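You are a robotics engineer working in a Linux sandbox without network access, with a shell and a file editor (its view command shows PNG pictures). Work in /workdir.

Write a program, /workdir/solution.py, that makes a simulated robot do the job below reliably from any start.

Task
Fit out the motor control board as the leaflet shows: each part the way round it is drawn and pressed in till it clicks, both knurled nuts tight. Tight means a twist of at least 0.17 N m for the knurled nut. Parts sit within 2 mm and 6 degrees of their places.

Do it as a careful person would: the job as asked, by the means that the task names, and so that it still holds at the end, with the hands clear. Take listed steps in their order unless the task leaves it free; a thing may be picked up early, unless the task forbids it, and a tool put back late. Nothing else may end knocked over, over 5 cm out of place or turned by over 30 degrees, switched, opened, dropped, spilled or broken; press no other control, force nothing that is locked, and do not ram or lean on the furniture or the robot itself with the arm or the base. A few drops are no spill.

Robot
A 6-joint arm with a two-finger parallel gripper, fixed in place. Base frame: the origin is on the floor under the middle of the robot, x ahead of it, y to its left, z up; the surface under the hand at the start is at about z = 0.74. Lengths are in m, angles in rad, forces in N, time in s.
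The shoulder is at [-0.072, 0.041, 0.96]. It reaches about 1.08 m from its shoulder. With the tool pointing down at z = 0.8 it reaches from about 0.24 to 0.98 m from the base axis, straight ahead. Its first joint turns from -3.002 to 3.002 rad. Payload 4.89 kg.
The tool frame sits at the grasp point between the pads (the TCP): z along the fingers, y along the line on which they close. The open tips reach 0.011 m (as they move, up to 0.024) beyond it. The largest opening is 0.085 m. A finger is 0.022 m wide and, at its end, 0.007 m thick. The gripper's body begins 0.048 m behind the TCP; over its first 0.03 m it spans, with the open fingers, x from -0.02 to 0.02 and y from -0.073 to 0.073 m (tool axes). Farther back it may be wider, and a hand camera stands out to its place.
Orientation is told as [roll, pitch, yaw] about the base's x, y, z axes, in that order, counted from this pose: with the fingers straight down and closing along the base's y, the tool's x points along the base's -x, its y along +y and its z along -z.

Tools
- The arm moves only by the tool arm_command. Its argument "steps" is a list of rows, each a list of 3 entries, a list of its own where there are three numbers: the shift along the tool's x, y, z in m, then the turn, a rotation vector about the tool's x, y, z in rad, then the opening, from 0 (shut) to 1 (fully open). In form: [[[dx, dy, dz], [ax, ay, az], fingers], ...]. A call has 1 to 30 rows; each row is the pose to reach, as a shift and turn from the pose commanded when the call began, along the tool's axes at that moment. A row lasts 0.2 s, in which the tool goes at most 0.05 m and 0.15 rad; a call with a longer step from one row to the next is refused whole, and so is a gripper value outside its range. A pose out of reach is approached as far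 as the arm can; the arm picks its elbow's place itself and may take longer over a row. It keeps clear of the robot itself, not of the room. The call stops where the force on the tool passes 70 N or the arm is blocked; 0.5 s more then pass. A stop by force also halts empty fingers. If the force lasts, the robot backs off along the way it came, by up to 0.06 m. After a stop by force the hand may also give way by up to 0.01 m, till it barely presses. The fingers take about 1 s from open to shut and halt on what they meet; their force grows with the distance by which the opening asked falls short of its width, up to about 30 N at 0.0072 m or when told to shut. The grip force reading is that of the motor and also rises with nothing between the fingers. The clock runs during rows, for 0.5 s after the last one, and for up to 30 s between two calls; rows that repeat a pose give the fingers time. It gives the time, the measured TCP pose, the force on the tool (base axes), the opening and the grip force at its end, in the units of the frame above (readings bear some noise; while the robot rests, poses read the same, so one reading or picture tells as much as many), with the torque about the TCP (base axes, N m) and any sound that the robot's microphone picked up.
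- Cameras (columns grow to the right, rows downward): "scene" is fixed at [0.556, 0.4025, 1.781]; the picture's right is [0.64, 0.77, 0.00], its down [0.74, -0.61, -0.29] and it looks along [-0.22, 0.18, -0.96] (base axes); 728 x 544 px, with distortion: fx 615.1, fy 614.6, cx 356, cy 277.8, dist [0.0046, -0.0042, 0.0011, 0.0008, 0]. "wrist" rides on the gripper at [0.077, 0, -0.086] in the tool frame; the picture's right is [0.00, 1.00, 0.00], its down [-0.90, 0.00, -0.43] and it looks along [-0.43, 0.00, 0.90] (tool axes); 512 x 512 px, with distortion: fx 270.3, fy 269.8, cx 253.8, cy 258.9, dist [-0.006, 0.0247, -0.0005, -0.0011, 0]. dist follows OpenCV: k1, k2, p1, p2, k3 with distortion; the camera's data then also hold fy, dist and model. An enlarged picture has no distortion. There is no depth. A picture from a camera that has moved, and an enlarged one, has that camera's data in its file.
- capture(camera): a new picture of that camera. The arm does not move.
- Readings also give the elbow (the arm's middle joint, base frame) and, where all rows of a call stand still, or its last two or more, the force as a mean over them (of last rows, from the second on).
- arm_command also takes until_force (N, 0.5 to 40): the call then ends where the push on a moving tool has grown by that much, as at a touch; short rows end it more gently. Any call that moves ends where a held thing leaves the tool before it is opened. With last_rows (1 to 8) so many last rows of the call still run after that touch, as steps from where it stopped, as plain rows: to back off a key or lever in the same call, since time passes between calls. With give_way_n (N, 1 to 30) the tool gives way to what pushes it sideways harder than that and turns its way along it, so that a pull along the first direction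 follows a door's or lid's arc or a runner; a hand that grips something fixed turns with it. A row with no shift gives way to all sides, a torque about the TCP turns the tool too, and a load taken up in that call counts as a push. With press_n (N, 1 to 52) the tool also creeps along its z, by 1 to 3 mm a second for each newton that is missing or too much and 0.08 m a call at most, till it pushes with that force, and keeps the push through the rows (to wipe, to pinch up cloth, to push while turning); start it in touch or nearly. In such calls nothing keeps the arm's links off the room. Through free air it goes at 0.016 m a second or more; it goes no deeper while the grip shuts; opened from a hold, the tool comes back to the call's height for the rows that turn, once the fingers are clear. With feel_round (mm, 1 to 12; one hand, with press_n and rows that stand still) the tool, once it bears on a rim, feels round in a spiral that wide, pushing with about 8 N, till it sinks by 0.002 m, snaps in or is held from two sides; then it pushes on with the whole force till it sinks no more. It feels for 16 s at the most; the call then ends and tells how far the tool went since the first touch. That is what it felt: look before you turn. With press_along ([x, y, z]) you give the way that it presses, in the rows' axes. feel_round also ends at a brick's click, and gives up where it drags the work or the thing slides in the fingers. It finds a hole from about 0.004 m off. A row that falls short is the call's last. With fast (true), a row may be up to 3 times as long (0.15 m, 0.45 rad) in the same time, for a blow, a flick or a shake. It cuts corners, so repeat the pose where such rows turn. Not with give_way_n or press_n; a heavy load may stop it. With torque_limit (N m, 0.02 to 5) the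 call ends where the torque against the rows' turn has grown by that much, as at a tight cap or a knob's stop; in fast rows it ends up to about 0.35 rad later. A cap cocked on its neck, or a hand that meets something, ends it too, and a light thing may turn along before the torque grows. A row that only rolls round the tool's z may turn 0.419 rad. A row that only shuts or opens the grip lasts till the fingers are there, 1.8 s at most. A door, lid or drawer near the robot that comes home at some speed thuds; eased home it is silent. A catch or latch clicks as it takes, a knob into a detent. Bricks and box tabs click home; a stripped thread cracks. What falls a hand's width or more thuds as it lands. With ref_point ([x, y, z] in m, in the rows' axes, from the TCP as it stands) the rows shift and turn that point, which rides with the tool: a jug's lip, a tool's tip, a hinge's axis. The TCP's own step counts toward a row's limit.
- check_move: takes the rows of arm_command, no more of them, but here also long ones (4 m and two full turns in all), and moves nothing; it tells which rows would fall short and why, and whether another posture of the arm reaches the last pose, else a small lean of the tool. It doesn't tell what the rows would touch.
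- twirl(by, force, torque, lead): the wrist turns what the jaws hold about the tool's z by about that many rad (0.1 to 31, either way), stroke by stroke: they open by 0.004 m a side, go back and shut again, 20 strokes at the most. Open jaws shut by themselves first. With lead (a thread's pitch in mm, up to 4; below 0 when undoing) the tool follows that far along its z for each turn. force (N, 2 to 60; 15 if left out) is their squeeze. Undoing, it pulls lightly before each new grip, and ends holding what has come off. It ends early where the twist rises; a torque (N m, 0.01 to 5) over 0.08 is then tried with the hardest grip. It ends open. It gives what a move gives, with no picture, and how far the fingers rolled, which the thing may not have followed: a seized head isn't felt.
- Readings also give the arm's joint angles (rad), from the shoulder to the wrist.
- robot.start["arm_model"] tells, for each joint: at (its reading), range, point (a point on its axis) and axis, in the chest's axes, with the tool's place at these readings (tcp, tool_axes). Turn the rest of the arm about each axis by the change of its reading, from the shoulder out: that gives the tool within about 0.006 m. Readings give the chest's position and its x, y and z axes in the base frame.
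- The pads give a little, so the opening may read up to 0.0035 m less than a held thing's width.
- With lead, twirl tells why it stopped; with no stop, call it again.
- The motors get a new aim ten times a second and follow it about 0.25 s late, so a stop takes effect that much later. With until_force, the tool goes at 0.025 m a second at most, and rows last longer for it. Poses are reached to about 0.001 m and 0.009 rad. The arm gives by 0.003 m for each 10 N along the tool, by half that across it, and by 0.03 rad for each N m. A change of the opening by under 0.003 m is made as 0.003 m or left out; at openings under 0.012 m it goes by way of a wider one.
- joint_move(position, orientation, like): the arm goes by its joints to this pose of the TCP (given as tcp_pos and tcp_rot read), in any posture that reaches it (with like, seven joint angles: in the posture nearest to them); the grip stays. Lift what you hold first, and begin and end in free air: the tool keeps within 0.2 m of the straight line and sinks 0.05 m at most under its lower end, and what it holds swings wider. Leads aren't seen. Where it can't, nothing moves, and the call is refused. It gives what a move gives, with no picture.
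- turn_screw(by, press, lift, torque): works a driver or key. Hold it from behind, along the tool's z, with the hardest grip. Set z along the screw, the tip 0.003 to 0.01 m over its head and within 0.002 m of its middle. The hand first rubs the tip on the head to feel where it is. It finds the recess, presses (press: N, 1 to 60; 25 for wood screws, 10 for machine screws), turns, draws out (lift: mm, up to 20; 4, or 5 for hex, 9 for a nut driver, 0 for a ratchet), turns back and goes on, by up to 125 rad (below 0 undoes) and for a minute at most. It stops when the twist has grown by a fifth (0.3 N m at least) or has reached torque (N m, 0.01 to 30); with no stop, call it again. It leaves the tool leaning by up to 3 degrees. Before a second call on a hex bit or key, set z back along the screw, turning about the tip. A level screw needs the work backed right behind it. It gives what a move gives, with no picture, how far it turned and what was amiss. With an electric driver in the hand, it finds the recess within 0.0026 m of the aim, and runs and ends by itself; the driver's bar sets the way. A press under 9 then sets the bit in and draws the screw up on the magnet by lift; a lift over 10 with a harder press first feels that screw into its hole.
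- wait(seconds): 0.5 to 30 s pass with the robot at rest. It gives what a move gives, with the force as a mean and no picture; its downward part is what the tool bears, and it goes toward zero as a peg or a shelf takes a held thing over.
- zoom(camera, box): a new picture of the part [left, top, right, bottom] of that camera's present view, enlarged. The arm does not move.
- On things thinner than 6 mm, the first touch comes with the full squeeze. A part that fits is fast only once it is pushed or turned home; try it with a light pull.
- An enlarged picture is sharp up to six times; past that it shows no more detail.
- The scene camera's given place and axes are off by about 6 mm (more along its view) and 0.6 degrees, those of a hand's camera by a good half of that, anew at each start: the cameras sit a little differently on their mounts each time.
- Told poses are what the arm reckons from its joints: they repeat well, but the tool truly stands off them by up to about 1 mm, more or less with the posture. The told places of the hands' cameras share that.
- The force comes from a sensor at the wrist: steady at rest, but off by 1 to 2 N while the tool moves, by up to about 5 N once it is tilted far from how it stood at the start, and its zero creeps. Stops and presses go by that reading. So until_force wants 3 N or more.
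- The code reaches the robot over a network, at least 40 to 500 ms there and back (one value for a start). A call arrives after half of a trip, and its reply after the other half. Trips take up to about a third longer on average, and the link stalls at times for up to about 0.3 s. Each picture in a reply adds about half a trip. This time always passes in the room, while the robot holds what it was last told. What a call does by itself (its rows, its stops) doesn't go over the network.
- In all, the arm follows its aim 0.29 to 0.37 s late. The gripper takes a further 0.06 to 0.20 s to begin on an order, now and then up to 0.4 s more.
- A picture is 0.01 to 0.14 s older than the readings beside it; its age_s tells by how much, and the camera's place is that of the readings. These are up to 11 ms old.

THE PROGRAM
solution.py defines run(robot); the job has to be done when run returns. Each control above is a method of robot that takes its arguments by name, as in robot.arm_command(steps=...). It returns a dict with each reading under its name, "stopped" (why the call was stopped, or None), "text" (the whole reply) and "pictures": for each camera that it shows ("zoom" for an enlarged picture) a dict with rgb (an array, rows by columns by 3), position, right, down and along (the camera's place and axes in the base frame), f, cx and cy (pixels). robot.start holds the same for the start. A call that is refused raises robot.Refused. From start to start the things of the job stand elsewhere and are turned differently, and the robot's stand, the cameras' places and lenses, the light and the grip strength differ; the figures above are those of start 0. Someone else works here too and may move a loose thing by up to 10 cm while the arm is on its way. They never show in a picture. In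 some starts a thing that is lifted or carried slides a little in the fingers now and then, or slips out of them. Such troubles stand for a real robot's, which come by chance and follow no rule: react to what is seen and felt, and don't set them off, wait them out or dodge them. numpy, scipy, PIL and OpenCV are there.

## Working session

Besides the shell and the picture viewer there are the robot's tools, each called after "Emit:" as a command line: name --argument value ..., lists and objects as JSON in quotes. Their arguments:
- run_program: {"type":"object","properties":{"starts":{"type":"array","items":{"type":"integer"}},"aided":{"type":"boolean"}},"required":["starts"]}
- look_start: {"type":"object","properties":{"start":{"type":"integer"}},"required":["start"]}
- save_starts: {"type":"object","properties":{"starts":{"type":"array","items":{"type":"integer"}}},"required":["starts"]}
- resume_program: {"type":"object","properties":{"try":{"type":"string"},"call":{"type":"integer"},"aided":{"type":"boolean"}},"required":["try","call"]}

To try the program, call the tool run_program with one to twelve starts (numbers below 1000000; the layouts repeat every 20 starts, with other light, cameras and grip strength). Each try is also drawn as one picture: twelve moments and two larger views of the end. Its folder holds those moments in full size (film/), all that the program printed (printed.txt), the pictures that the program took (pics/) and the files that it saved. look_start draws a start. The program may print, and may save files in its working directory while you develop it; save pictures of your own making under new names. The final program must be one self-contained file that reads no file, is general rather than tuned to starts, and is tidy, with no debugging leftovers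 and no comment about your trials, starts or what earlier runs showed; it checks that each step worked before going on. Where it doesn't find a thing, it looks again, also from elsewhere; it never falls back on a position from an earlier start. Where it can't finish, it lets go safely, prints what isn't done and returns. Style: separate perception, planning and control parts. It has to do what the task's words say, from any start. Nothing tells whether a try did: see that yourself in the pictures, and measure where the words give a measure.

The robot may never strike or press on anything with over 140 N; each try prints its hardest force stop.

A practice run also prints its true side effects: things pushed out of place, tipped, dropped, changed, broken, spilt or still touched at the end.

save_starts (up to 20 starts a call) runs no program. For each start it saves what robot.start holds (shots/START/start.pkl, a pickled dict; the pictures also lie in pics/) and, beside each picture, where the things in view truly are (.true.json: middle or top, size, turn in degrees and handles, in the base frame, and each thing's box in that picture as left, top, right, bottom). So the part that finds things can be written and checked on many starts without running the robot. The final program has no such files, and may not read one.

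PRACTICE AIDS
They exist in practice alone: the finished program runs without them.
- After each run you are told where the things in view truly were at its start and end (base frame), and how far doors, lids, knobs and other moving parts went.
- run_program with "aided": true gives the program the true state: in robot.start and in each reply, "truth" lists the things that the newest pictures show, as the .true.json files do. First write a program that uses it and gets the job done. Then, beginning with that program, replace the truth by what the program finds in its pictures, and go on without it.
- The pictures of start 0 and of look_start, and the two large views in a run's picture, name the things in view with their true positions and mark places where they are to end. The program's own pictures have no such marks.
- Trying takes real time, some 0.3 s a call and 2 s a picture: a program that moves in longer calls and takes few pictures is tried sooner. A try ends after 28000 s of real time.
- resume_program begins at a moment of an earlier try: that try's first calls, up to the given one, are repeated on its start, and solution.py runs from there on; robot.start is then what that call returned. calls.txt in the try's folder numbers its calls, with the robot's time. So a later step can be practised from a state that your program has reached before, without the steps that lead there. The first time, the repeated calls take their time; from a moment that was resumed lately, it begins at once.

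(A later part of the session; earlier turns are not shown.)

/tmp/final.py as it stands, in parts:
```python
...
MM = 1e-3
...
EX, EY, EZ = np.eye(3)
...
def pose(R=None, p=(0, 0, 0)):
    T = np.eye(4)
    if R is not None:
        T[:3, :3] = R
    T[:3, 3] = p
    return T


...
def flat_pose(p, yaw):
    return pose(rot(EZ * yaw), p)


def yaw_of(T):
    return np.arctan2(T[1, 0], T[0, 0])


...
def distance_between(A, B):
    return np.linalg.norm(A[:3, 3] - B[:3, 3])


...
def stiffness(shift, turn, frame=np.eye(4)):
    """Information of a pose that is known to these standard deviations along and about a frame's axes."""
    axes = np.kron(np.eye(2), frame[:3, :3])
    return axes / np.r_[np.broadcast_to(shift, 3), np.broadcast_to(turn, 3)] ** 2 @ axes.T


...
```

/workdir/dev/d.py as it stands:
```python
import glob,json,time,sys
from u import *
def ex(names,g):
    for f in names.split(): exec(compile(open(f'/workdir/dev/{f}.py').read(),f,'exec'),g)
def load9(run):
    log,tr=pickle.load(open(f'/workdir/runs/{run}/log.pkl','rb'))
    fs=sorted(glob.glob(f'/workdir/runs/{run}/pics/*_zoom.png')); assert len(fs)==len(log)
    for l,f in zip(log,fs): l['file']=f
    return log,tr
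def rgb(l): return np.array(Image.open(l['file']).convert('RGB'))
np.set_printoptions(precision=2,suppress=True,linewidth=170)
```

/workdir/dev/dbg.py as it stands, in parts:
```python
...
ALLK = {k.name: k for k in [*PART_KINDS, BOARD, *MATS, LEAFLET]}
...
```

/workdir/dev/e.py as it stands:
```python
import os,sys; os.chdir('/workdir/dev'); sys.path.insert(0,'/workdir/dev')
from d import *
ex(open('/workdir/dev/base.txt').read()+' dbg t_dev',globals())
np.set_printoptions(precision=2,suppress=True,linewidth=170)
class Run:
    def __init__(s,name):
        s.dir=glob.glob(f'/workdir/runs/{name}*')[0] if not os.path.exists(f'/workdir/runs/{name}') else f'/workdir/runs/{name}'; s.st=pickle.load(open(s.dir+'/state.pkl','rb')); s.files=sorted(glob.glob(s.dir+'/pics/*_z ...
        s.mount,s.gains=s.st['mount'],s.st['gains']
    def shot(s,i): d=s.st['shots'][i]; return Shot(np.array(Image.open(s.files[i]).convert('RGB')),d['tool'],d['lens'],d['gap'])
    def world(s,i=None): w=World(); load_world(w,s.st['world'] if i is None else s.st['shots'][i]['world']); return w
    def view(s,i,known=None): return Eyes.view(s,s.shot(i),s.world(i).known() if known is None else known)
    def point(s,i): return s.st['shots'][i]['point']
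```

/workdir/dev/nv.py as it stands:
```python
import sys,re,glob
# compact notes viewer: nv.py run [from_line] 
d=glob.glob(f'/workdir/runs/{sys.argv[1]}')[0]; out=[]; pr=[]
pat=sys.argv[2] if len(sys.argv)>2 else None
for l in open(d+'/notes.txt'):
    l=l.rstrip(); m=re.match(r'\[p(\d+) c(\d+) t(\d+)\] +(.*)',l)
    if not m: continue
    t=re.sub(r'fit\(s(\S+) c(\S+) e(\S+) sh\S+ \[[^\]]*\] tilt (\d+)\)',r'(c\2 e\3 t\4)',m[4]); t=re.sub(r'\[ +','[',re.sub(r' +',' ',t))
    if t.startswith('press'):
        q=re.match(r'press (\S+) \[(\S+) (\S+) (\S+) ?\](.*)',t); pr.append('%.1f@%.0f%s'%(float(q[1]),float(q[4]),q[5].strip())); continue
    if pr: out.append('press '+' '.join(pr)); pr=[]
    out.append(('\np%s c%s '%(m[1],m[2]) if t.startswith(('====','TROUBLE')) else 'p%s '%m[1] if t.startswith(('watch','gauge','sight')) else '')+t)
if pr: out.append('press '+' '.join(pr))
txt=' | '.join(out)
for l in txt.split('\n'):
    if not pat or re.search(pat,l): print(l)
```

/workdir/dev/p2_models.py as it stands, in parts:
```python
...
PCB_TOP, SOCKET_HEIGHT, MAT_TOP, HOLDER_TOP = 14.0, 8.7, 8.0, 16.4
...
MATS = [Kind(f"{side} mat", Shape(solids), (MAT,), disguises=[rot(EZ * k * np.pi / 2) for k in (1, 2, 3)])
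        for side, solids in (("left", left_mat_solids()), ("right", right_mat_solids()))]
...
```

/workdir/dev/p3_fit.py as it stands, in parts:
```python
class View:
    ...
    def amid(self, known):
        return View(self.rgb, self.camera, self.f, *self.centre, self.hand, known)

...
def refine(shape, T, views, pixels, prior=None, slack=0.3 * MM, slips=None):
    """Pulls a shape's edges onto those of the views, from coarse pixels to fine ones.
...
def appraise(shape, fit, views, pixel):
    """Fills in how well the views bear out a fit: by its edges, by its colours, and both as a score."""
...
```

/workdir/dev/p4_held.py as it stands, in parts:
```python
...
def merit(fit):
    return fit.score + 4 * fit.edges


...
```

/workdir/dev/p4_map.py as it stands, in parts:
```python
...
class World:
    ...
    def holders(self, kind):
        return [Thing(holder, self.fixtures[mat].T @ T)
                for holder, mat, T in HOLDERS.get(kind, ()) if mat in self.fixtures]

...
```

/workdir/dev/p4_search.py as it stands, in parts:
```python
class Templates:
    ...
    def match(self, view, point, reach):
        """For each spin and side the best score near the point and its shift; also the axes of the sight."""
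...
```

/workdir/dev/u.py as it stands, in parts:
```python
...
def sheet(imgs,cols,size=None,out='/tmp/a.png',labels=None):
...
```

```bash
cd /workdir/runs; pkill -f 'sleep 60'; for s in 47 58 49 59 60 63 65 72 73; do echo "== $s"; grep -E "TROUBLE|ERROR" 023_start$s/notes.txt | cut -c1-200; grep twirl 023_start$s/notes.txt | grep -i "rose" | cut -c1-260; grep "gauge" 023_start$s/notes.txt | tail -2 | cut -c1-200; grep -ciE "thud|crack" 023_start$s/texts.txt; done; tail -7 /tmp/mon.txt
```

```text
== 47
[p69 c154 t359] TROUBLE the arm fell short
[p152 c566 t1078] TROUBLE the part has shifted
[p166 c628 t1185] TROUBLE the part has shifted
[p177 c670 t1253] TROUBLE the part has shifted
[p245 c1007 t1953] twirl 1.80 fingers rolled: 2.286 / strokes: 3 / stopped: the twist at the wrist rose to the torque asked for
[p251 c1036 t2149] twirl 0.53 fingers rolled: 2.286 / strokes: 3 / stopped: the twist at the wrist rose to the torque asked for
[p246 c1010 t1957]   gauge fit(s6.45 c2.37 e0.90 sh1.20 [803.4  72.2 791. ] tilt 3) [-0.8  0.1  1.1]
[p252 c1039 t2152]   gauge fit(s5.76 c1.87 e0.88 sh1.21 [804.3 -68.  791.8] tilt 2) [-0.5 -0.4  1.3]
0
== 58
[p236 c985 t2067] twirl 0.72 fingers rolled: 2.251 / strokes: 3 / stopped: the twist at the wrist rose to the torque asked for
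[p242 c1015 t2274] twirl 2.89 fingers rolled: 2.251 / strokes: 3 / stopped: the twist at the wrist rose to the torque asked for
[p237 c988 t2071]   gauge fit(s6.59 c2.41 e0.92 sh1.20 [643.8 425.3 790.6] tilt 3) [-0.5  0.1  0.6]
[p243 c1018 t2277]   gauge fit(s5.64 c1.89 e0.84 sh1.20 [642.9 284.5 790.3] tilt 2) [-0.  -0.6  0.3]
0
== 49
[p180 c716 t1413] TROUBLE the part slipped from the fingers
[p192 c771 t1513] TROUBLE the part slipped from the fingers
[p198 c791 t1552] TROUBLE the part slipped from the fingers
[p199 c796 t1565] TROUBLE the part does not lie as it did
[p241 c980 t2050] twirl -0.33 fingers rolled: 4.835 / strokes: 4 / stopped: the twist at the wrist rose to the torque asked for
[p247 c1010 t2267] twirl 0.99 fingers rolled: 2.234 / strokes: 4 / stopped: the twist at the wrist rose to the torque asked for
[p242 c983 t2054]   gauge fit(s6.76 c2.55 e0.92 sh1.21 [576.8 401.9 790.6] tilt 3) [-0.7  0.   1.1]
[p248 c1013 t2271]   gauge fit(s6.45 c2.34 e0.91 sh1.20 [676.5 302.5 790.3] tilt 1) [ 0.2 -0.3  0.9]
0
== 59
[p184 c768 t1638] TROUBLE the part has shifted
[p204 c916 t1874] TROUBLE the socket was not found
[p214 c961 t1968] TROUBLE the part has shifted
[p260 c1185 t2564] twirl -0.33 fingers rolled: 1.815 / strokes: 3 / stopped: the twist at the wrist rose to the torque asked for
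[p266 c1215 t2781] twirl 0.58 fingers rolled: 4.398 / strokes: 4 / stopped: the twist at the wrist rose to the torque asked for
[p261 c1188 t2568]   gauge fit(s6.38 c2.26 e0.91 sh1.20 [224.3 594.2 791.5] tilt 3) [-0.7 -0.   0.6]
[p267 c1218 t2785]   gauge fit(s5.64 c1.92 e0.83 sh1.20 [364.2 593.8 791.4] tilt 2) [-0.3  0.2  0.3]
0
== 60
[p117 c366 t886] TROUBLE the part does not sit in the jaws as it should
[p244 c1022 t2340] twirl 0.39 fingers rolled: 1.815 / strokes: 3 / stopped: the twist at the wrist rose to the torque asked for
[p250 c1052 t2553] twirl 1.03 fingers rolled: 1.815 / strokes: 3 / stopped: the twist at the wrist rose to the torque asked for
[p245 c1025 t2344]   gauge fit(s6.57 c2.38 e0.92 sh1.21 [224.8 694.3 791.7] tilt 3) [-0.9 -0.1  1.3]
[p251 c1055 t2557]   gauge fit(s5.82 c1.95 e0.87 sh1.20 [365.5 694.5 791.1] tilt 2) [-0.2 -0.   0.5]
0
== 63
[p128 c442 t906] TROUBLE the part slipped from the fingers
[p190 c728 t1441] TROUBLE the part slipped from the fingers
[p227 c907 t1736] TROUBLE the part has shifted
[p248 c1008 t1906] TROUBLE the part slipped from the fingers
[p264 c1077 t2183] twirl 2.24 fingers rolled: 2.723 / strokes: 4 / stopped: the twist at the wrist rose to the torque asked for
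[p274 c1128 t2426] twirl 2.41 fingers rolled: 2.251 / strokes: 3 / stopped: the twist at the wrist rose to the torque asked for
[p265 c1080 t2186]   gauge fit(s6.34 c2.22 e0.91 sh1.21 [742.7 325.7 791.1] tilt 3) [-0.7 -0.1  1.3]
[p275 c1131 t2430]   gauge fit(s5.72 c1.83 e0.88 sh1.21 [742.6 185.1 791.5] tilt 1) [-0.2 -0.3  1. ]
0
== 65
[p243 c1011 t2097] twirl 1.00 fingers rolled: 1.85 / strokes: 3 / stopped: the twist at the wrist rose to the torque asked for
[p253 c1057 t2339] twirl -0.81 fingers rolled: 4.887 / strokes: 4 / stopped: the twist at the wrist rose to the torque asked for
[p244 c1014 t2100]   gauge fit(s6.64 c2.38 e0.94 sh1.20 [613.6 369.  790.5] tilt 3) [-0.9  0.1  1.3]
[p254 c1060 t2343]   gauge fit(s5.74 c1.88 e0.87 sh1.21 [712.8 269.7 790.7] tilt 2) [-0.6 -0.3  1.5]
0
== 72
[p201 c803 t1676] TROUBLE the part does not sit in the jaws as it should
[p214 c862 t1784] TROUBLE the blue fuse is not home
[p232 c936 t1922] TROUBLE the blue fuse is not home
[p266 c1100 t2241] TROUBLE the part has shifted
[p296 c1248 t2676] twirl 0.00 fingers rolled: 2.199 / strokes: 3 / stopped: the twist at the wrist rose to the torque asked for
[p302 c1277 t2887] twirl 1.72 fingers rolled: 1.78 / strokes: 3 / stopped: the twist at the wrist rose to the torque asked for
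[p297 c1251 t2680]   gauge fit(s6.54 c2.28 e0.95 sh1.21 [612.9 437.3 790. ] tilt 3) [-0.9 -0.2  1.7]
[p303 c1280 t2891]   gauge fit(s5.31 c1.57 e0.85 sh1.21 [714.9 341.5 790.6] tilt 2) [-0.4 -0.4  1.4]
0
== 73
[p69 c153 t355] TROUBLE the part does not lie as it did
[p258 c1060 t2229] twirl 1.81 fingers rolled: 5.271 / strokes: 4 / stopped: the twist at the wrist rose to the torque asked for
[p264 c1087 t2440] twirl 3.53 fingers rolled: 3.159 / strokes: 4 / stopped: the twist at the wrist rose to the torque asked for
[p259 c1063 t2232]   gauge fit(s6.70 c2.46 e0.93 sh1.20 [647.5 331.8 790. ] tilt 3) [-0.6 -0.1  1. ]
[p265 c1090 t2444]   gauge fit(s6.04 c2.14 e0.87 sh1.20 [747.1 232.8 790.1] tilt 2) [-0.1 -0.1  0.8]
0
Terminated                 sleep 60
18:08:02
Mem:            3984         383        3612          13         225        3601
  RSS %CPU COMMAND
14624  0.4 /process_api --firecracker-init --addr 0.0.0.0:2024 --max-ws-buffer-size 32768 --block-local-connections --lo
 3988  0.0 ps -eo rss,pcpu,args --sort=-rss
```

View /workdir/runs/023_start72/film.png

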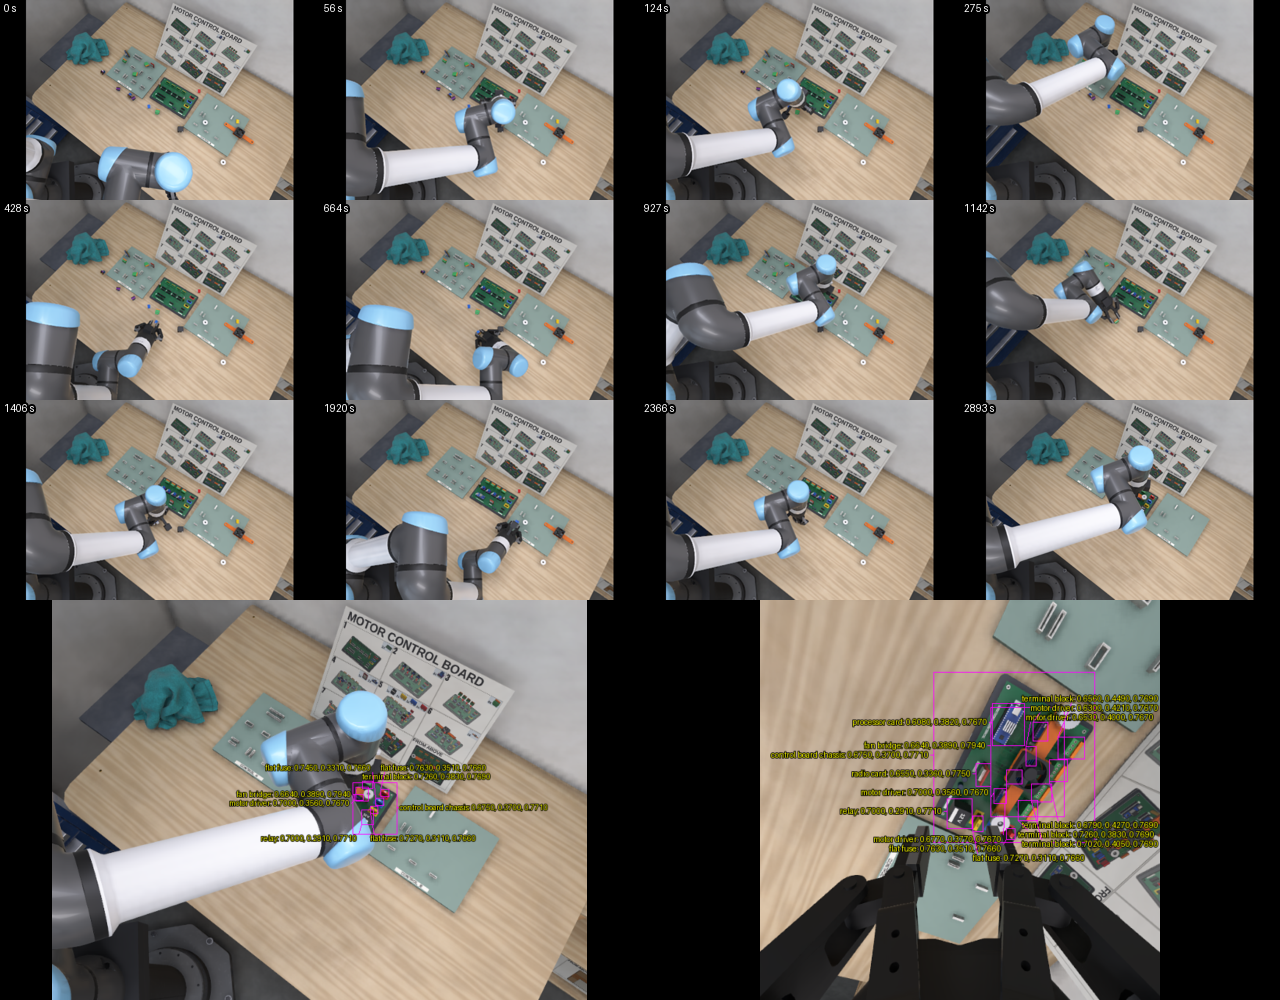

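```bash
cd /workdir/runs; python3 - <<'E'
import re,glob
for d in sorted(glob.glob('02[23]_start*')):
    tot=[];cur=0
    for l in open(d+'/notes.txt'):
        m=re.search(r'fingers rolled: ([\d.]+)',l)
        if m:
            cur+=float(m[1])
            if 'rose to the torque' in l: tot.append(round(cur/6.283,2)); cur=0
    print(d,tot,end='; ')
E
echo; cd ../dev; python3 nv.py 023_start72 | sed -f short.sed | awk '/p19[5-9] |p2[0-4][0-9] /' | cut -c1-230 | head -90
```

```text
022_start41 [5.96, 5.99]; 022_start42 [5.97, 6.0]; 022_start44 [6.02, 6.02]; 022_start46 [5.93, 6.06]; 022_start47 []; 022_start48 [6.06, 6.03]; 022_start49 []; 022_start50 [6.05, 6.1]; 022_start54 [6.04, 6.05]; 022_start55 [6.08, 6.06]; 022_start57 [6.02, 6.04]; 022_start58 []; 023_start47 [6.06, 6.09]; 023_start49 [5.99, 6.11]; 023_start58 [5.97, 6.0]; 023_start59 [6.04, 6.06]; 023_start60 [6.04, 6.07]; 023_start63 [6.07, 6.03]; 023_start65 [6.02, 6.03]; 023_start72 [6.07, 6.03]; 023_start73 [6.09, 6.36]; 
p186 c746 ==== 11 blue fuse lean -32 55 left 0 True 18.90 28.90 12.22 peak MB 368 | graze [-0.5 -0.6 -1.2] | gripped 18.90 18.90 [0.7 -1.3 1.1] | press 6.2@0 6.2@2 6.1@7 6.1@10 | press -0.4@3 -0.4@5 -0.4@9 | p196 gauge (c2.59 e1.0
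p196 c790 ==== 11 blue fuse lean 0 0 left -1 True 5.70 15.70 1.06 peak MB 368 | gripped 5.60 5.70 [0.4 -1.5 -0.4] | 
p201 c803 TROUBLE the part does not sit in the jaws as it should | down False -0.48 [-0.2 -0.1 0.3] | inspect [567.1 255. 748.7] 3 blue fuse (c2.53 e0.94 t87) | 
p204 c818 ==== 11 blue fuse lean -32 55 left 0 True 18.90 28.90 12.21 peak MB 368 | graze [-0.2 -1.1 -1.2] | gripped 18.90 18.90 [-0.3 -1.3 0.9] | press 6.1@1 6.0@3 6.0@7 6.0@9 | press -0.6@3 -0.6@5 -0.6@8 | p214 gauge (c0.35 e0.4
p214 c862 TROUBLE the blue fuse is not home | inspect [751.8 214.7 758.9] 3 blue fuse (c2.48 e0.98 t87) | 
p217 c869 ==== 11 blue fuse lean 48 48 left 1 False 18.90 28.90 17.33 peak MB 368 | graze [0.6 -0.8 -0.9] | gripped 18.90 18.90 [-0.8 -1.3 1. ] | down False -0.19 [0. 0.3 0.9] | 
p221 c889 ==== 11 blue fuse lean -32 55 left 0 True 18.90 28.90 12.24 peak MB 368 | graze [0.2 -0.1 -1.2] | gripped 18.90 18.90 [1.9 -0.5 0.4] | press 6.9@-0 7.0@2 6.9@6 6.8@8 | press 0.2@1 -0.2@4 -0.2@7 | p232 gauge (c0.07 e0.39 
p232 c936 TROUBLE the blue fuse is not home | inspect [751.1 215.2 759.2] 3 blue fuse (c2.51 e0.96 t87) | 
p235 c943 ==== 11 blue fuse lean 28 28 left 1 False 18.90 22.40 17.71 peak MB 368 | graze [0.5 -1.2 0.2] | gripped 18.90 18.90 [-0.3 -1.2 0.6] | down False -0.52 [0.1 0. 0.5] | 
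p239 c964 ==== 11 blue fuse lean -32 55 left 0 True 18.90 28.90 12.24 peak MB 368 | graze [1.1 -1. -1.5] | gripped 18.90 18.90 [-0.3 -1.6 0.7] | press -1.2@0 | p245 gauge (c2.71 e1.00 t1) [-0.3 -0.2 0.5] | 
p245 c987 ==== 11 blue fuse lean -0 0 left -1 True 5.70 15.70 1.06 peak MB 368 | gripped 5.60 5.70 [-0. -0.8 -0.5] | press 5.1@1 5.1@2 4.3@5 4.2@7 3.8@9 2.8@10 2.3@12 2.1@13 1.8@14 -1.5@11snap | p251 gauge (c1.22 e0.94 t2) [0.2 -0
```

```bash
cd /workdir/runs; python3 - <<'E'
import re,glob,collections
C=collections.defaultdict(list)
for d in sorted(glob.glob('02[23]_start*')):
    cur=None
    moves=[]
    for l in open(d+'/notes.txt'):
        if '====' in l:
            cur=dict(h=l.split('====')[1].strip(),p=l.split()[0],tries=0,last='',tr=None,run=d); moves.append(cur)
        elif cur:
            k='press' if ' press ' in l else 'gauge' if 'gauge' in l else 'other'
            if k=='press' and cur['last']!='press': cur['tries']+=1
            if 'TROUBLE' in l and not cur['tr']: cur['tr']=l.split('TROUBLE')[1].strip()
            cur['last']=k
    for m in moves:
        x=re.match(r'(\d+) (.*) lean (\S+) (\S+) left (\S+) (\w+)',m['h'])
        if x[6]=='True':
            name=x[2].split()[-1]
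            C[name,x[5],'steep' if abs(float(x[4]))>25 else 'upright'].append((m['tries'],m['tr'],m['run'][-2:],m['p']))
for k,v in sorted(C.items()):
    print(k,len(v),'tries',sorted(collections.Counter(t[0] for t in v).items()))
    print('     ',[(t[1][:22],t[2],t[3]) for t in v if t[1]])
E
```

```text
('block', '-1', 'upright') 84 tries [(1, 83), (2, 1)]
      []
('bridge', '-1', 'upright') 20 tries [(0, 2), (1, 18)]
      [('the part does not lie ', '47', '[p235'), ('the part slipped from ', '63', '[p246')]
('card', '-1', 'upright') 46 tries [(0, 4), (1, 40), (2, 2)]
      [('the part has shifted', '47', '[p166'), ('the part slipped from ', '49', '[p172'), ('the part has shifted', '47', '[p165'), ('the part slipped from ', '63', '[p187')]
('driver', '-1', 'upright') 85 tries [(0, 1), (1, 83), (2, 1)]
      [('the part slipped from ', '49', '[p95')]
('fuse', '-1', 'steep') 28 tries [(0, 1), (1, 27)]
      [('the part slipped from ', '44', '[p207')]
('fuse', '-1', 'upright') 44 tries [(0, 8), (1, 35), (5, 1)]
      [('the part slipped from ', '49', '[p209'), ('the part slipped from ', '50', '[p204'), ('the part slipped from ', '49', '[p178'), ('the part has shifted', '59', '[p182'), ('the socket was not fou', '59', '[p187'), ('the part has shifted', '59', '[p213'), ('the part has shifted', '63', '[p226'), ('the part does not sit ', '72', '[p196'), ('the part has shifted', '72', '[p265')]
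('fuse', '0', 'steep') 41 tries [(0, 1), (1, 33), (2, 7)]
      [('the part slipped from ', '49', '[p216'), ('the blue fuse is not h', '72', '[p204'), ('the blue fuse is not h', '72', '[p221')]
('nut', '-1', 'upright') 36 tries [(1, 36)]
      []
('relay', '-1', 'upright') 20 tries [(1, 20)]
      []
```

```bash
cd /workdir/dev; grep -E "^\[p(20[4-9]|21[0-4]) " ../runs/023_start72/notes.txt | cut -c1-190; cat > /tmp/s.py <<'E'
exec(open('/workdir/dev/e.py').read())
r=Run('023_start72')
ids=[206,207,208,209,210,211,212,213,214,229,231,232]
ims=[]
for p in ids:
    im=r.shot(p-1).rgb; h=len(im)
    ims.append(cv2.resize(im[h//4:3*h//4,h//4:3*h//4],(400,400),interpolation=cv2.INTER_CUBIC))
sheet(ims,4,labels=['p%d'%p for p in ids])
E
OMP_NUM_THREADS=1 python3 /tmp/s.py
```

```text
[p204 c818 t1711] inspect [567.1 255.  748.7] 3 blue fuse fit(s8.28 c2.53 e0.94 sh1.79 [572.1 257.9 741.3] tilt 87)
[p204 c818 t1711] ==== 11 blue fuse lean -32 55 left 0 True 18.90 28.90 12.21 peak MB 368
[p205 c820 t1715] sight fit(s7.21 c2.32 e0.98 sh1.41 [572.6 257.8 741.6] tilt 87) [ 0.5 -0.1  0.4] 0.23 -5.42
[p206 c822 t1719] sight fit(s6.71 c2.41 e1.00 sh1.12 [573.1 258.  741.3] tilt 87) [ 0.5  0.2 -0.3] 0.28 -4.81
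[p206 c825 t1726] graze [-0.2 -1.1 -1.2]
[p206 c826 t1728] gripped 18.90 18.90 [-0.3 -1.3  0.9]
[p207 c828 t1731]   steady fit(s6.44 c2.37 e0.99 sh1.04 [574.7 257.6 780.4] tilt 87)
[p207 c828 t1731] watch [ 0.1 -0.   0.2] [ 0.2  0.1 -0. ]
[p208 c830 t1738]   steady fit(s6.54 c2.47 e0.99 sh1.04 [749.1 212.7 808.9] tilt 0)
[p208 c830 t1738] watch [0. 0. 0.] [-0.1  0.2  0.1]
[p208 c830 t1738] fixture fit(s8.01 c2.85 e0.94 sh1.49 [750.2 213.3 755.7] tilt 0) [0.7 0.8 1.3]
[p209 c833 t1742]   steady fit(s6.53 c2.42 e1.00 sh1.04 [749.9 213.  765.7] tilt 0)
[p209 c833 t1742] watch [ 0.  0. -0.] [-0.   0.1  0. ]
[p209 c833 t1742] fixture fit(s4.37 c2.28 e0.64 sh0.79 [751.9 214.6 755.6] tilt 0) [ 1.7  1.3 -0.1]
[p210 c835 t1744]   steady fit(s6.61 c2.50 e1.00 sh1.04 [752.2 215.  764.7] tilt 0)
[p210 c835 t1744] watch [ 0.  0. -0.] [0.  0.1 0. ]
[p210 c835 t1744] fixture fit(s6.06 c2.63 e0.69 sh1.26 [751.9 214.8 755.4] tilt 0) [-0.   0.1 -0.3]
[p210 c840 t1752]   press 6.10 [-0.5  0.1  0.7] 
[p210 c841 t1754]   press 6.02 [-0.3  0.2  2.7] 
[p210 c842 t1755]   press 6.04 [-0.5  0.2  6.6] 
[p210 c843 t1757]   press 6.03 [-0.6  0.2  9.1] 
[p211 c847 t1762]   steady fit(s6.57 c2.48 e1.00 sh1.04 [751.9 215.  772.6] tilt 0)
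[p211 c847 t1762] watch [ 0. -0. -0.] [-0.   0.1  0. ]
[p211 c847 t1762] fixture fit(s8.06 c2.86 e0.93 sh1.52 [750.  213.4 756. ] tilt 0) [-1.9 -1.3  0.6]
[p212 c849 t1764]   steady fit(s6.62 c2.51 e1.00 sh1.04 [750.9 214.7 765.9] tilt 0)
[p212 c849 t1764] watch [-0.  0. -0.] [ 0. -0. -0.]
[p212 c849 t1764] fixture fit(s5.92 c2.67 e0.72 sh1.13 [751.5 214.9 755.5] tilt 0) [ 1.5  1.4 -0.5]
[p213 c851 t1766]   steady fit(s6.62 c2.54 e1.00 sh1.03 [752.1 215.6 764.9] tilt 0)
[p213 c851 t1766] watch [ 0. -0. -0.] [-0.   0.1  0. ]
[p213 c851 t1766] fixture fit(s6.25 c2.62 e0.70 sh1.31 [751.8 214.7 755.7] tilt 0) [ 0.3 -0.2  0.2]
[p213 c855 t1774]   press -0.61 [0.2 0.7 2.7] 
[p213 c856 t1775]   press -0.64 [0.  0.8 5.2] 
[p213 c857 t1777]   press -0.64 [0.  0.9 7.7] 
[p214 c862 t1784]   gauge fit(s2.11 c0.35 e0.43 sh1.17 [755.  217.3 748.3] tilt 13) [ 0.4  4.1 -7.4]
[p214 c862 t1784] TROUBLE the blue fuse is not home
```

View /tmp/a.png

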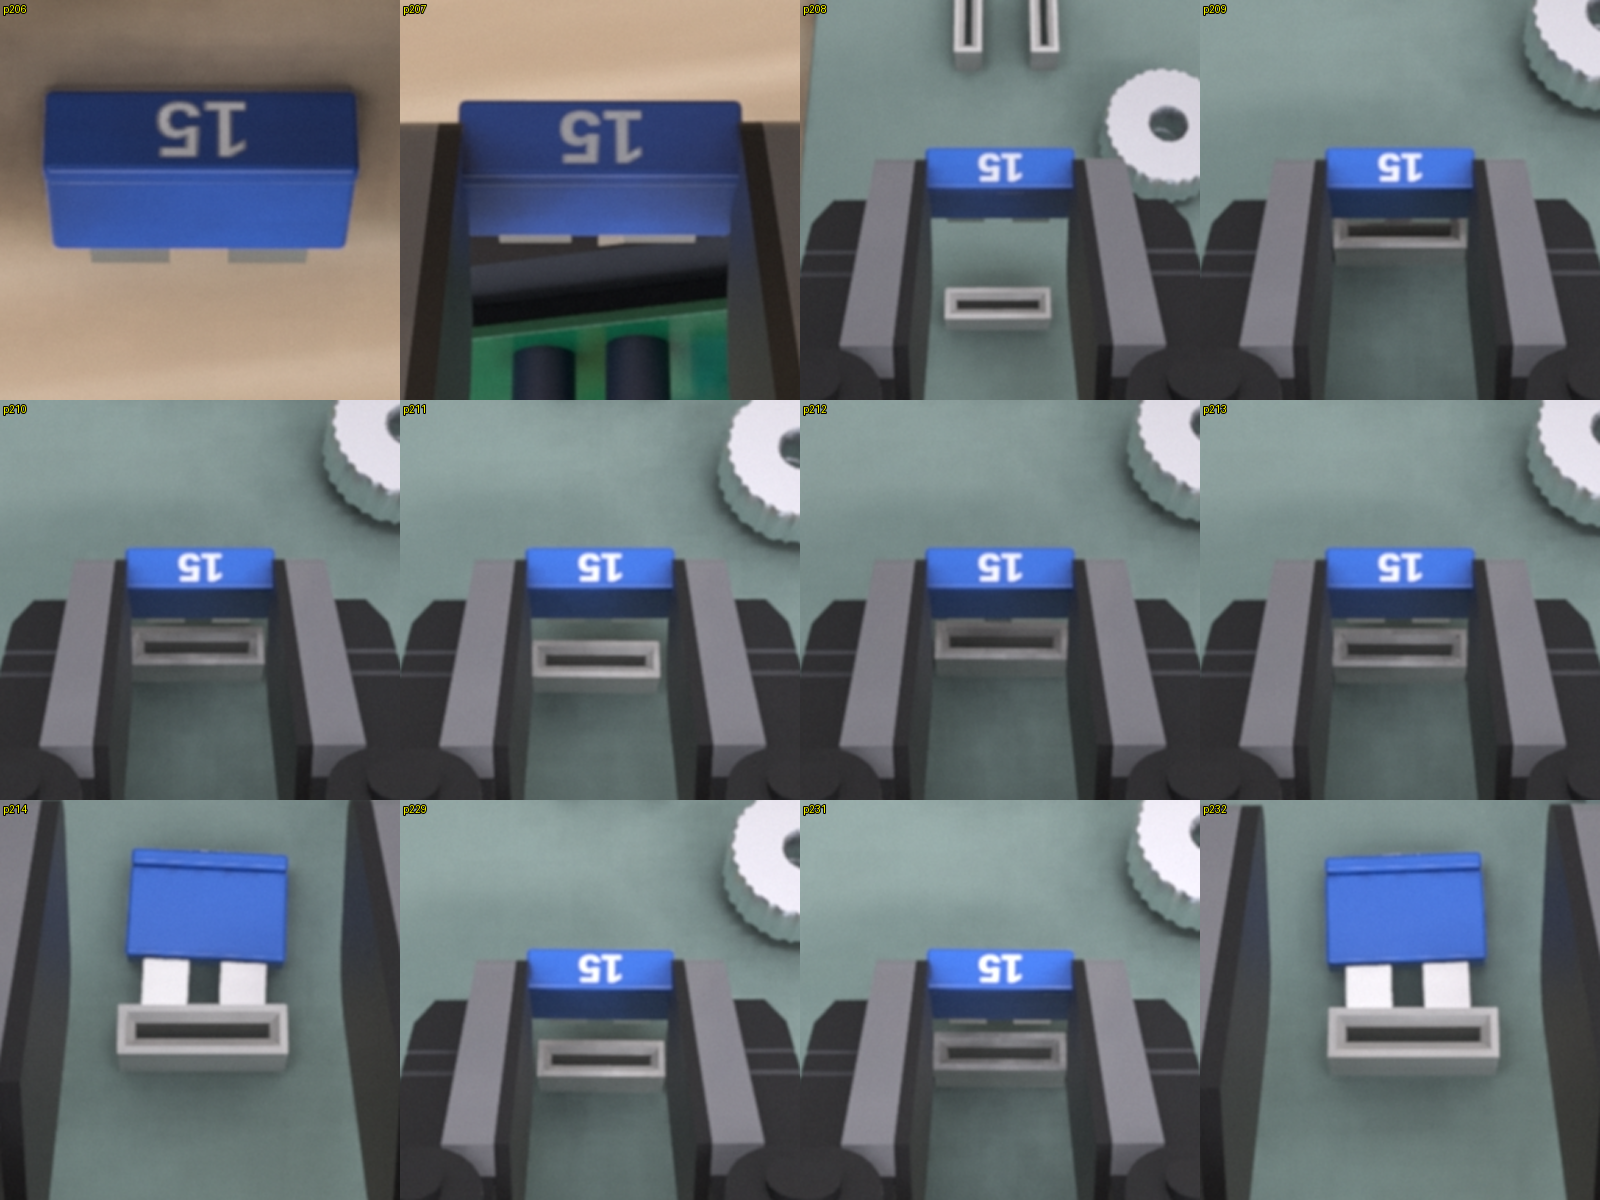

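```bash
cd /workdir/runs; python3 - <<'E'
import re,glob,collections,numpy as np
rows=[]
for d in sorted(glob.glob('02[123]_start*')):
    cur=None
    for l in open(d+'/notes.txt'):
        if '====' in l:
            x=re.search(r'==== (\d+) (.*) lean (\S+) (\S+) left (\S+) (\w+)',l); cur=(x[2],int(x[5]),float(x[4])); n=0; seq=[]; rows.append((d,l.split()[0],cur,seq))
        elif cur and '] fixture' in l:
            x=re.search(r' e([\d.]+) sh.*\) \[(.*)\]',l); s=np.array(x[2].split(),float); seq.append((float(x[1]),np.hypot(*s[:2])))
        elif cur and ' press ' in l:
            if not seq or not isinstance(seq[-1],str): seq.append('P%.1f'%float(l.split()[4]))
for d,p,c,seq in rows:
    f=[s for s in seq if not isinstance(s,str)]
    if c[1]==0 and f and (max([s[1] for s in f[1:]],default=0)>0.7 or sum(isinstance(s,str) for s in seq)>1):
        print(d[2:3],d[-2:],p,c[0][:4],int(c[2]),' '.join(s if isinstance(s,str) else 'e%.2f/%.1f'%s for s in seq)[:200])
for name,sel in (('holder',0),('board',-1)):
    a=np.array([f[0] for d,p,c,seq in rows if c[1]==sel for f in [[s for s in seq if not isinstance(s,str)]] if f])
    b=np.array([s for d,p,c,seq in rows if c[1]==sel for s in [s for s in seq if not isinstance(s,str)][1:]])
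    print(name,'first',len(a),np.percentile(a,[0,2,10,50,90,98,100],axis=0).T.round(2)); print(name,'later',len(b),np.percentile(b,[0,2,10,50,90,98,100],axis=0).T.round(2))
E
```

```text
1 25 [p218 red  55 e0.95/0.7 e0.65/2.6 e0.70/2.2 e0.71/2.2 P0.0
2 41 [p199 red  -35 e0.80/0.1 e0.80/0.8 P5.4 e0.77/0.2 e0.82/0.2 P-1.3
2 57 [p210 blue 55 e0.89/1.4 e0.91/2.0 e0.69/0.3 P5.7
3 60 [p192 blue 55 e0.88/1.1 e0.72/2.9 e0.66/1.4 P6.3 e0.88/2.4 e0.91/0.1 P-0.9
3 60 [p207 red  55 e0.90/3.0 e0.84/2.8 e0.67/2.2 e0.64/1.8 P5.8 e0.91/2.5 e0.94/0.2 P-0.9
3 63 [p218 red  55 e0.98/0.9 e0.95/0.2 e0.89/2.7 e0.91/1.0 P0.1
3 72 [p186 blue 55 e0.93/1.2 e0.86/2.4 e0.82/2.6 e0.84/2.8 P6.2 e0.90/2.9 e0.82/0.4 P-0.4
3 72 [p204 blue 55 e0.94/1.1 e0.64/2.1 e0.69/0.1 P6.1 e0.93/2.3 e0.72/2.1 e0.70/0.4 P-0.6
3 72 [p221 blue 55 e0.93/1.1 e0.88/3.5 e0.75/1.8 e0.73/0.4 P6.9 e0.88/2.1 e0.85/2.2 e0.69/0.5 P0.2
3 72 [p255 red  55 e0.92/1.5 e0.75/2.8 e0.73/1.5 e0.88/1.9 P7.2 e0.89/1.5 e0.93/0.4 P5.3
holder first 65 [[ 0.32  0.79  0.87  0.92  0.98  0.98  0.98]
 [ 0.1   0.15  0.54  1.33  2.95  6.44 10.18]]
holder later 92 [[0.64 0.65 0.7  0.91 0.98 1.   1.  ]
 [0.   0.08 0.1  0.32 2.49 2.92 3.51]]
board first 580 [[ 0.42  0.79  0.82  0.89  0.92  0.94  0.96]
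 [ 0.    0.1   0.1   0.32  0.71  1.23 12.36]]
board later 1418 [[0.44 0.51 0.69 0.84 0.93 0.95 0.97]
 [0.   0.   0.1  0.22 0.41 0.54 0.98]]
```

```bash
cd /workdir/dev; cat e.py | head -40; cat > t_holder.py <<'E'
exec(open('/workdir/dev/e.py').read())
import re,glob,sys
def cases(pattern):
    for d in sorted(glob.glob('/workdir/runs/'+pattern)):
        if not os.path.exists(d+'/state.pkl'): continue
        cur=None; out=[]
        for l in open(d+'/notes.txt'):
            p=int(re.match(r'\[p(\d+)',l)[1]) if l.startswith('[p') else None
            if '====' in l:
                x=re.search(r'==== (\d+) (.*) lean (\S+) (\S+) left (\S+) (\w+)',l); cur=None
                if x[5]=='0' and x[6]=='True': cur=dict(kind=ALLK[x[2]],lean=float(x[4]),shots=[]); out.append(cur)
            elif cur and 'steady' in l: part=np.array(re.search(r'\[([^\]p]*)\] tilt',l)[1].split(),float)*MM
            elif cur and '] fixture' in l: cur['shots'].append((p,part,np.array(re.search(r'\[([^\]p]*)\] tilt',l)[1].split(),float)*MM))
        out=[c for c in out if c['shots']]
        if out:
            r=Run(os.path.basename(d))
            for c in out: yield d[-11:],r,c
def chain(r,c,f):
    w=r.world(c['shots'][0][0]-1); h=min(w.holders(c['kind']),key=lambda h:np.linalg.norm(h.T[:3,3]-c['shots'][0][2])); res=[]; R0=h.T[:3,:3].copy()
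    for p,part,_ in c['shots']:
        known=w.known(*map(w.fixtures.get,MATS))+[(c['kind'].shape,pose(R0,part))]
        fit=f(h,r.view(p-1).amid(known),w.table+HOLDER_TOP*MM)
        if fit.edges>.55: h.T=fit.T
        res.append(((R0.T@(fit.T[:3,3]-c['shots'][0][2]))*1e3,fit.edges))
    return ' '.join('%+.1f/%.2f'%(s[1],e) for s,e in res),np.ptp([s[1] for s,e in res])
def new(fixture,view,height):
    shape=fixture.kind.shape
    T=flat_pose([*fixture.T[:2,3],height],yaw_of(fixture.T))
    information=stiffness(np.array([1.5,1.5,.5])*MM,[.002,.002,.005])
    def go(T,steps): return appraise(shape,refine(shape,T,[view],np.array(steps)*MM,(T,information),1e-6),[view],.25*MM)
    fits=[go(T,(1,.6,.4,.25))]+[go(T@pose(p=a*MM*EY),(.4,.25,.25)) for a in (0,-1.5,1.5,-3,3)]
    return max(fits,key=lambda f:merit(f)-K*distance_between(f.T,T)/MM)
K=float(sys.argv[2]) if len(sys.argv)>2 else .1
if __name__=='__main__':
  for name,r,c in cases(sys.argv[1]):
    a,b=chain(r,c,fit_fixture_closely),chain(r,c,new)
    print(name,'p%d'%c['shots'][0][0],int(c['lean']),'OLD',a[0],'|| NEW',b[0],'!!!' if b[1]>1 else '',flush=True)
E
OMP_NUM_THREADS=1 timeout 550 python3 t_holder.py '023_start*' 2>&1 | tail -40
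```

```text
import os,sys; os.chdir('/workdir/dev'); sys.path.insert(0,'/workdir/dev')
from d import *
ex(open('/workdir/dev/base.txt').read()+' dbg t_dev',globals())
np.set_printoptions(precision=2,suppress=True,linewidth=170)
class Run:
    def __init__(s,name):
        s.dir=glob.glob(f'/workdir/runs/{name}*')[0] if not os.path.exists(f'/workdir/runs/{name}') else f'/workdir/runs/{name}'; s.st=pickle.load(open(s.dir+'/state.pkl','rb')); s.files=sorted(glob.glob(s.dir+'/pics/*_zoom.png'),key=lambda f:int(os.path.basename(f).split('_')[0])); s.n=len(s.st['shots']); s.files=s.files[len(s.files)-s.n:]
        s.mount,s.gains=s.st['mount'],s.st['gains']
    def shot(s,i): d=s.st['shots'][i]; return Shot(np.array(Image.open(s.files[i]).convert('RGB')),d['tool'],d['lens'],d['gap'])
    def world(s,i=None): w=World(); load_world(w,s.st['world'] if i is None else s.st['shots'][i]['world']); return w
    def view(s,i,known=None): return Eyes.view(s,s.shot(i),s.world(i).known() if known is None else known)
    def point(s,i): return s.st['shots'][i]['point']
023_start47 p204 55 OLD +0.0/0.87 -0.2/0.88 || NEW -0.1/0.92 -0.3/0.91 
023_start47 p216 55 OLD -0.0/0.87 -0.2/0.99 || NEW -0.1/0.90 -0.1/0.99 
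023_start49 p176 55 OLD -0.0/0.90 -0.5/0.97 || NEW +0.0/0.90 -0.4/0.99 
023_start49 p216 55 OLD -0.0/0.90 -0.1/0.98 || NEW +0.0/0.90 -0.1/0.98 
023_start58 p190 55 OLD -0.0/0.94 -0.5/0.94 || NEW -0.0/0.94 -0.5/0.95 
023_start58 p207 55 OLD +0.0/0.97 +0.1/0.96 || NEW +0.0/0.97 +0.1/0.96 
023_start59 p180 55 OLD -0.0/0.92 -0.6/0.97 || NEW -0.0/0.92 -0.5/0.97 
023_start59 p211 55 OLD -0.0/0.94 -0.1/0.97 || NEW -0.0/0.94 -0.2/0.98 
023_start59 p231 55 OLD -0.0/0.97 -0.0/0.97 || NEW -0.0/0.97 -0.0/0.97 
023_start60 p196 55 OLD +0.0/0.88 +0.1/0.93 +0.0/0.89 +0.2/0.87 +0.3/0.91 || NEW +0.1/0.91 +0.1/0.93 -0.0/0.89 +0.2/0.87 +0.4/0.91 
023_start60 p211 55 OLD -0.0/0.90 +2.7/0.81 +3.6/0.67 +2.2/0.72 -0.1/0.91 -0.3/0.94 || NEW -0.0/0.90 -0.2/0.96 -0.1/0.87 -0.0/0.88 -0.1/0.91 -0.3/0.94 
023_start63 p210 55 OLD +0.0/0.97 +0.3/0.97 || NEW -0.0/0.98 +0.4/0.93 
023_start63 p222 55 OLD -0.0/0.98 -0.1/0.96 -0.1/0.99 -1.8/0.78 || NEW -0.0/0.98 -0.1/0.98 -0.1/0.99 +0.1/0.96 
023_start65 p202 55 OLD +0.0/0.89 +0.2/0.98 || NEW -0.2/0.91 +0.2/0.99 
023_start65 p218 55 OLD -0.0/0.87 -0.2/0.98 || NEW +0.0/0.87 -0.2/0.99 
023_start72 p190 55 OLD -0.0/0.93 +2.3/0.85 -0.2/0.81 +2.5/0.90 -0.3/0.90 -0.2/0.82 || NEW -0.0/0.94 -0.4/0.89 -0.3/0.82 -0.2/0.88 -0.4/0.90 -0.2/0.82 
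023_start72 p208 55 OLD +0.0/0.94 +2.1/0.64 +2.0/0.72 -0.0/0.93 +2.1/0.71 +2.0/0.67 || NEW -0.0/0.95 -0.4/0.88 -0.1/0.87 -0.0/0.93 -0.2/0.90 -0.2/0.86 
023_start72 p225 55 OLD +0.0/0.93 +2.5/0.89 +1.8/0.80 +1.7/0.76 -0.2/0.88 +2.0/0.81 +1.9/0.68 || NEW +0.0/0.93 -0.3/0.85 -0.2/0.84 -0.5/0.88 -0.3/0.89 -0.2/0.90 -0.3/0.90 
023_start72 p243 55 OLD +0.0/0.97 -0.0/0.90 || NEW -0.1/0.97 -0.1/0.90 
023_start72 p259 55 OLD -0.0/0.92 +2.7/0.75 +2.4/0.73 +2.0/0.85 +0.5/0.90 +0.4/0.93 || NEW -0.1/0.94 +0.2/0.86 +0.0/0.88 -0.1/0.92 +0.5/0.90 +0.5/0.93 
023_start73 p228 60 OLD +0.0/0.95 -0.4/0.95 -0.2/0.96 || NEW +0.0/0.95 -0.4/0.96 -0.2/0.97 
```

```bash
cd /workdir/dev; OMP_NUM_THREADS=1 timeout 550 python3 t_holder.py '02[12]_start*' 2>&1 | awk '{n++} /!!!|\+[1-9]|-[1-9]/ {print} END {print n}' | cut -c1-220; grep -E "^\[p(18[2-9]|19[0-9]|20[0-4]) " ../runs/023_start59/notes.txt | cut -c1-170 | awk '/ press /{if(!p)print; p=1; last=$0; next} {if(p)print last; p=0; print}' | grep -v watch
```

```text
021_start25 p222 55 OLD -0.0/0.95 +2.6/0.68 +3.8/0.77 +2.7/0.74 || NEW -0.0/0.95 -0.1/0.91 +0.2/0.91 +0.3/0.92 
021_start38 p219 -35 OLD +0.0/0.80 +0.2/0.80 || NEW +0.2/0.84 -0.2/0.81 
021_start38 p418 -30 OLD -0.0/0.93 || NEW -0.0/0.93 
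022_start41 p191 -35 OLD +0.0/0.79 -0.4/0.79 || NEW +0.4/0.79 +0.1/0.79 
022_start41 p203 -35 OLD -0.0/0.80 -0.8/0.80 -0.7/0.77 -0.7/0.82 || NEW +0.2/0.81 -0.4/0.82 -0.5/0.78 -0.2/0.83 
022_start57 p214 55 OLD -0.0/0.89 +2.0/0.80 +1.8/0.68 || NEW -0.0/0.89 -0.2/0.91 -0.3/0.86 
38
[p182 c761 t1618]   gauge fit(s6.46 c2.66 e1.00 sh0.93 [540.2 531.6 757.6] tilt 0) [ 0.5  0.4 -0.1]
[p182 c761 t1618] ==== 11 blue fuse lean 0 0 left -1 True 5.70 15.70 1.06 peak MB 347
[p183 c764 t1629] sight fit(s5.77 c2.64 e0.98 sh0.69 [539.7 530.5 756.1] tilt 0) [ 2.3 -0.4  1.1] 0.84 -4.30
[p184 c766 t1634] sight fit(s4.87 c1.81 e0.89 sh0.71 [539.9 530.6 756.7] tilt 1) [0.2 0.  0.6] 0.62 -4.30
[p184 c768 t1638] TROUBLE the part has shifted
[p187 c775 t1655] inspect [539.8 530.5 760. ] 3 blue fuse fit(s6.54 c2.45 e0.95 sh1.11 [540.4 530.4 757.1] tilt 1)
[p187 c775 t1655] ==== 11 blue fuse lean 1 0 left -1 True 5.70 15.70 1.01 peak MB 347
[p188 c777 t1658] sight fit(s5.74 c2.52 e1.00 sh0.69 [540.1 530.7 757.2] tilt 1) [-0.3  0.3  0.2] 0.36 -4.87
[p189 c779 t1663] sight fit(s5.51 c2.19 e0.98 sh0.72 [540.4 530.8 757.2] tilt 1) [ 0.3  0.1 -0.1] 0.34 -4.63
[p189 c781 t1668] gripped 5.70 5.70 [ 0.6 -0.4 -0.7]
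[p190 c783 t1671]   steady fit(s3.52 c0.88 e0.73 sh0.68 [539.8 531.4 796.9] tilt 2)
[p191 c785 t1678]   steady fit(s4.13 c0.78 e0.90 sh0.69 [393.  607.6 817.6] tilt 1)
[p191 c785 t1678] fixture fit(s5.39 c2.70 e0.90 sh0.67 [314.7 588.8 740.3] tilt 0) [-0.  -0.2 -0.6]
[p192 c788 t1682]   steady fit(s3.82 c0.46 e0.88 sh0.69 [392.1 607.6 773.3] tilt 0)
[p192 c788 t1682] fixture fit(s4.49 c2.66 e0.84 sh0.42 [314.5 588.6 740.7] tilt 0) [-0.2 -0.2  0.4]
[p192 c793 t1690]   press 7.53 [-0.5  1.1  0.7] 
[p192 c809 t1715]   press 0.33 [-0.5 -0.8 30.6] 
[p193 c814 t1721] fixture fit(s4.04 c2.58 e0.82 sh0.30 [314.5 588.5 740.6] tilt 0) [ 0.1 -0.  -0.2]
[p193 c814 t1721]   gauge fit(s3.65 c0.23 e0.87 sh0.67 [392.7 607.6 765.5] tilt 2) [0.1 0.  2.3]
[p194 c816 t1724]   steady fit(s3.52 c0.49 e0.80 sh0.67 [392.6 607.8 775.6] tilt 0) slid fit(s3.82 c0.42 e0.88 sh0.67 [393.  607.7 777.1] tilt 2)
[p194 c816 t1724] fixture fit(s4.51 c2.66 e0.85 sh0.42 [314.9 588.7 740.5] tilt 0) [ 0.4 -0.  -0. ]
[p195 c818 t1726]   steady fit(s3.78 c0.36 e0.88 sh0.67 [391.2 607.5 773. ] tilt 0)
[p195 c818 t1726] fixture fit(s4.49 c2.64 e0.87 sh0.39 [314.6 588.3 740.7] tilt 0) [-0.4 -0.3  0.2]
[p195 c823 t1734]   press 5.62 [ 1.4 -0.   1.1] 
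[p195 c835 t1753]   press 4.02 [ 0.1 -1.7 30.6] 
[p196 c841 t1761]   steady fit(s3.72 c0.38 e0.86 sh0.68 [392.9 607.  779.6] tilt 0)
[p196 c841 t1761] fixture fit(s4.57 c2.66 e0.87 sh0.41 [314.6 588.6 740.7] tilt 0) [0.  0.3 0. ]
[p197 c843 t1764]   steady fit(s3.71 c0.29 e0.88 sh0.67 [393.7 607.6 772.8] tilt 0)
[p197 c843 t1764] fixture fit(s4.37 c2.61 e0.85 sh0.37 [314.7 588.5 740.7] tilt 0) [ 0.1 -0.2 -0.1]
[p197 c848 t1772]   press 6.77 [-0.   1.5  0.4] 
[p197 c861 t1792]   press 4.18 [-1.2 -0.4 30.3] 
[p198 c866 t1799] fixture fit(s3.86 c2.50 e0.79 sh0.28 [314.6 588.5 740.7] tilt 0) [-0.1  0.  -0.1]
[p198 c866 t1799]   gauge fit(s3.86 c0.28 e0.92 sh0.67 [393.1 607.3 766.9] tilt 2) [ 0.4 -0.1  3.7]
[p199 c868 t1801]   steady fit(s3.78 c0.41 e0.87 sh0.67 [392.9 607.  777.1] tilt 0)
[p199 c868 t1801] fixture fit(s4.52 c2.63 e0.87 sh0.40 [314.7 588.6 740.8] tilt 0) [0.  0.1 0.2]
[p200 c870 t1803]   steady fit(s3.66 c0.46 e0.84 sh0.67 [389.9 607.7 773.2] tilt 0)
[p200 c870 t1803] fixture fit(s4.49 c2.62 e0.86 sh0.39 [314.6 588.7 740.7] tilt 0) [-0.   0.1 -0.1]
[p200 c875 t1812]   press 4.75 [-0.5 -1.   0.1] 
[p200 c893 t1840]   press -1.63 [ 0.6 -1.8 34.4] 
[p201 c898 t1846] fixture fit(s3.86 c2.52 e0.80 sh0.26 [314.5 588.6 740.9] tilt 0) [-0.1 -0.1  0.1]
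[p201 c898 t1846]   gauge fit(s2.95 c-0.08 e0.75 sh0.61 [392.1 607.  766. ] tilt 3) [-0.4 -0.4  2.5]
[p202 c900 t1849]   steady fit(s2.61 c0.06 e0.64 sh0.67 [394.9 606.5 773.9] tilt 0)
[p202 c900 t1849] fixture fit(s4.43 c2.64 e0.86 sh0.37 [314.6 588.6 740.7] tilt 0) [ 0.1  0.  -0.1]
[p203 c902 t1851]   steady fit(s2.81 c0.01 e0.70 sh0.67 [394.9 607.4 772.8] tilt 0)
[p203 c902 t1851] fixture fit(s4.38 c2.62 e0.85 sh0.36 [314.7 588.4 740.8] tilt 0) [ 0.1 -0.2  0.1]
[p203 c907 t1861]   press -1.81 [ 0.8 -0.3  2.5] 
[p203 c912 t1869]   press -2.03 [-1.3 -1.  15.2] 
[p204 c915 t1872] fixture fit(s3.83 c2.55 e0.79 sh0.26 [314.6 588.5 740.7] tilt 0) [-0.   0.1 -0.1]
[p204 c915 t1872]   gauge fit(s2.80 c0.02 e0.70 sh0.60 [392.2 607.2 765.7] tilt 3) [-0.5 -0.2  2.4]
[p204 c916 t1874] TROUBLE the socket was not found
[p204 c922 t1893] down False -3.78 [-0.4  0.1  0.6]
```

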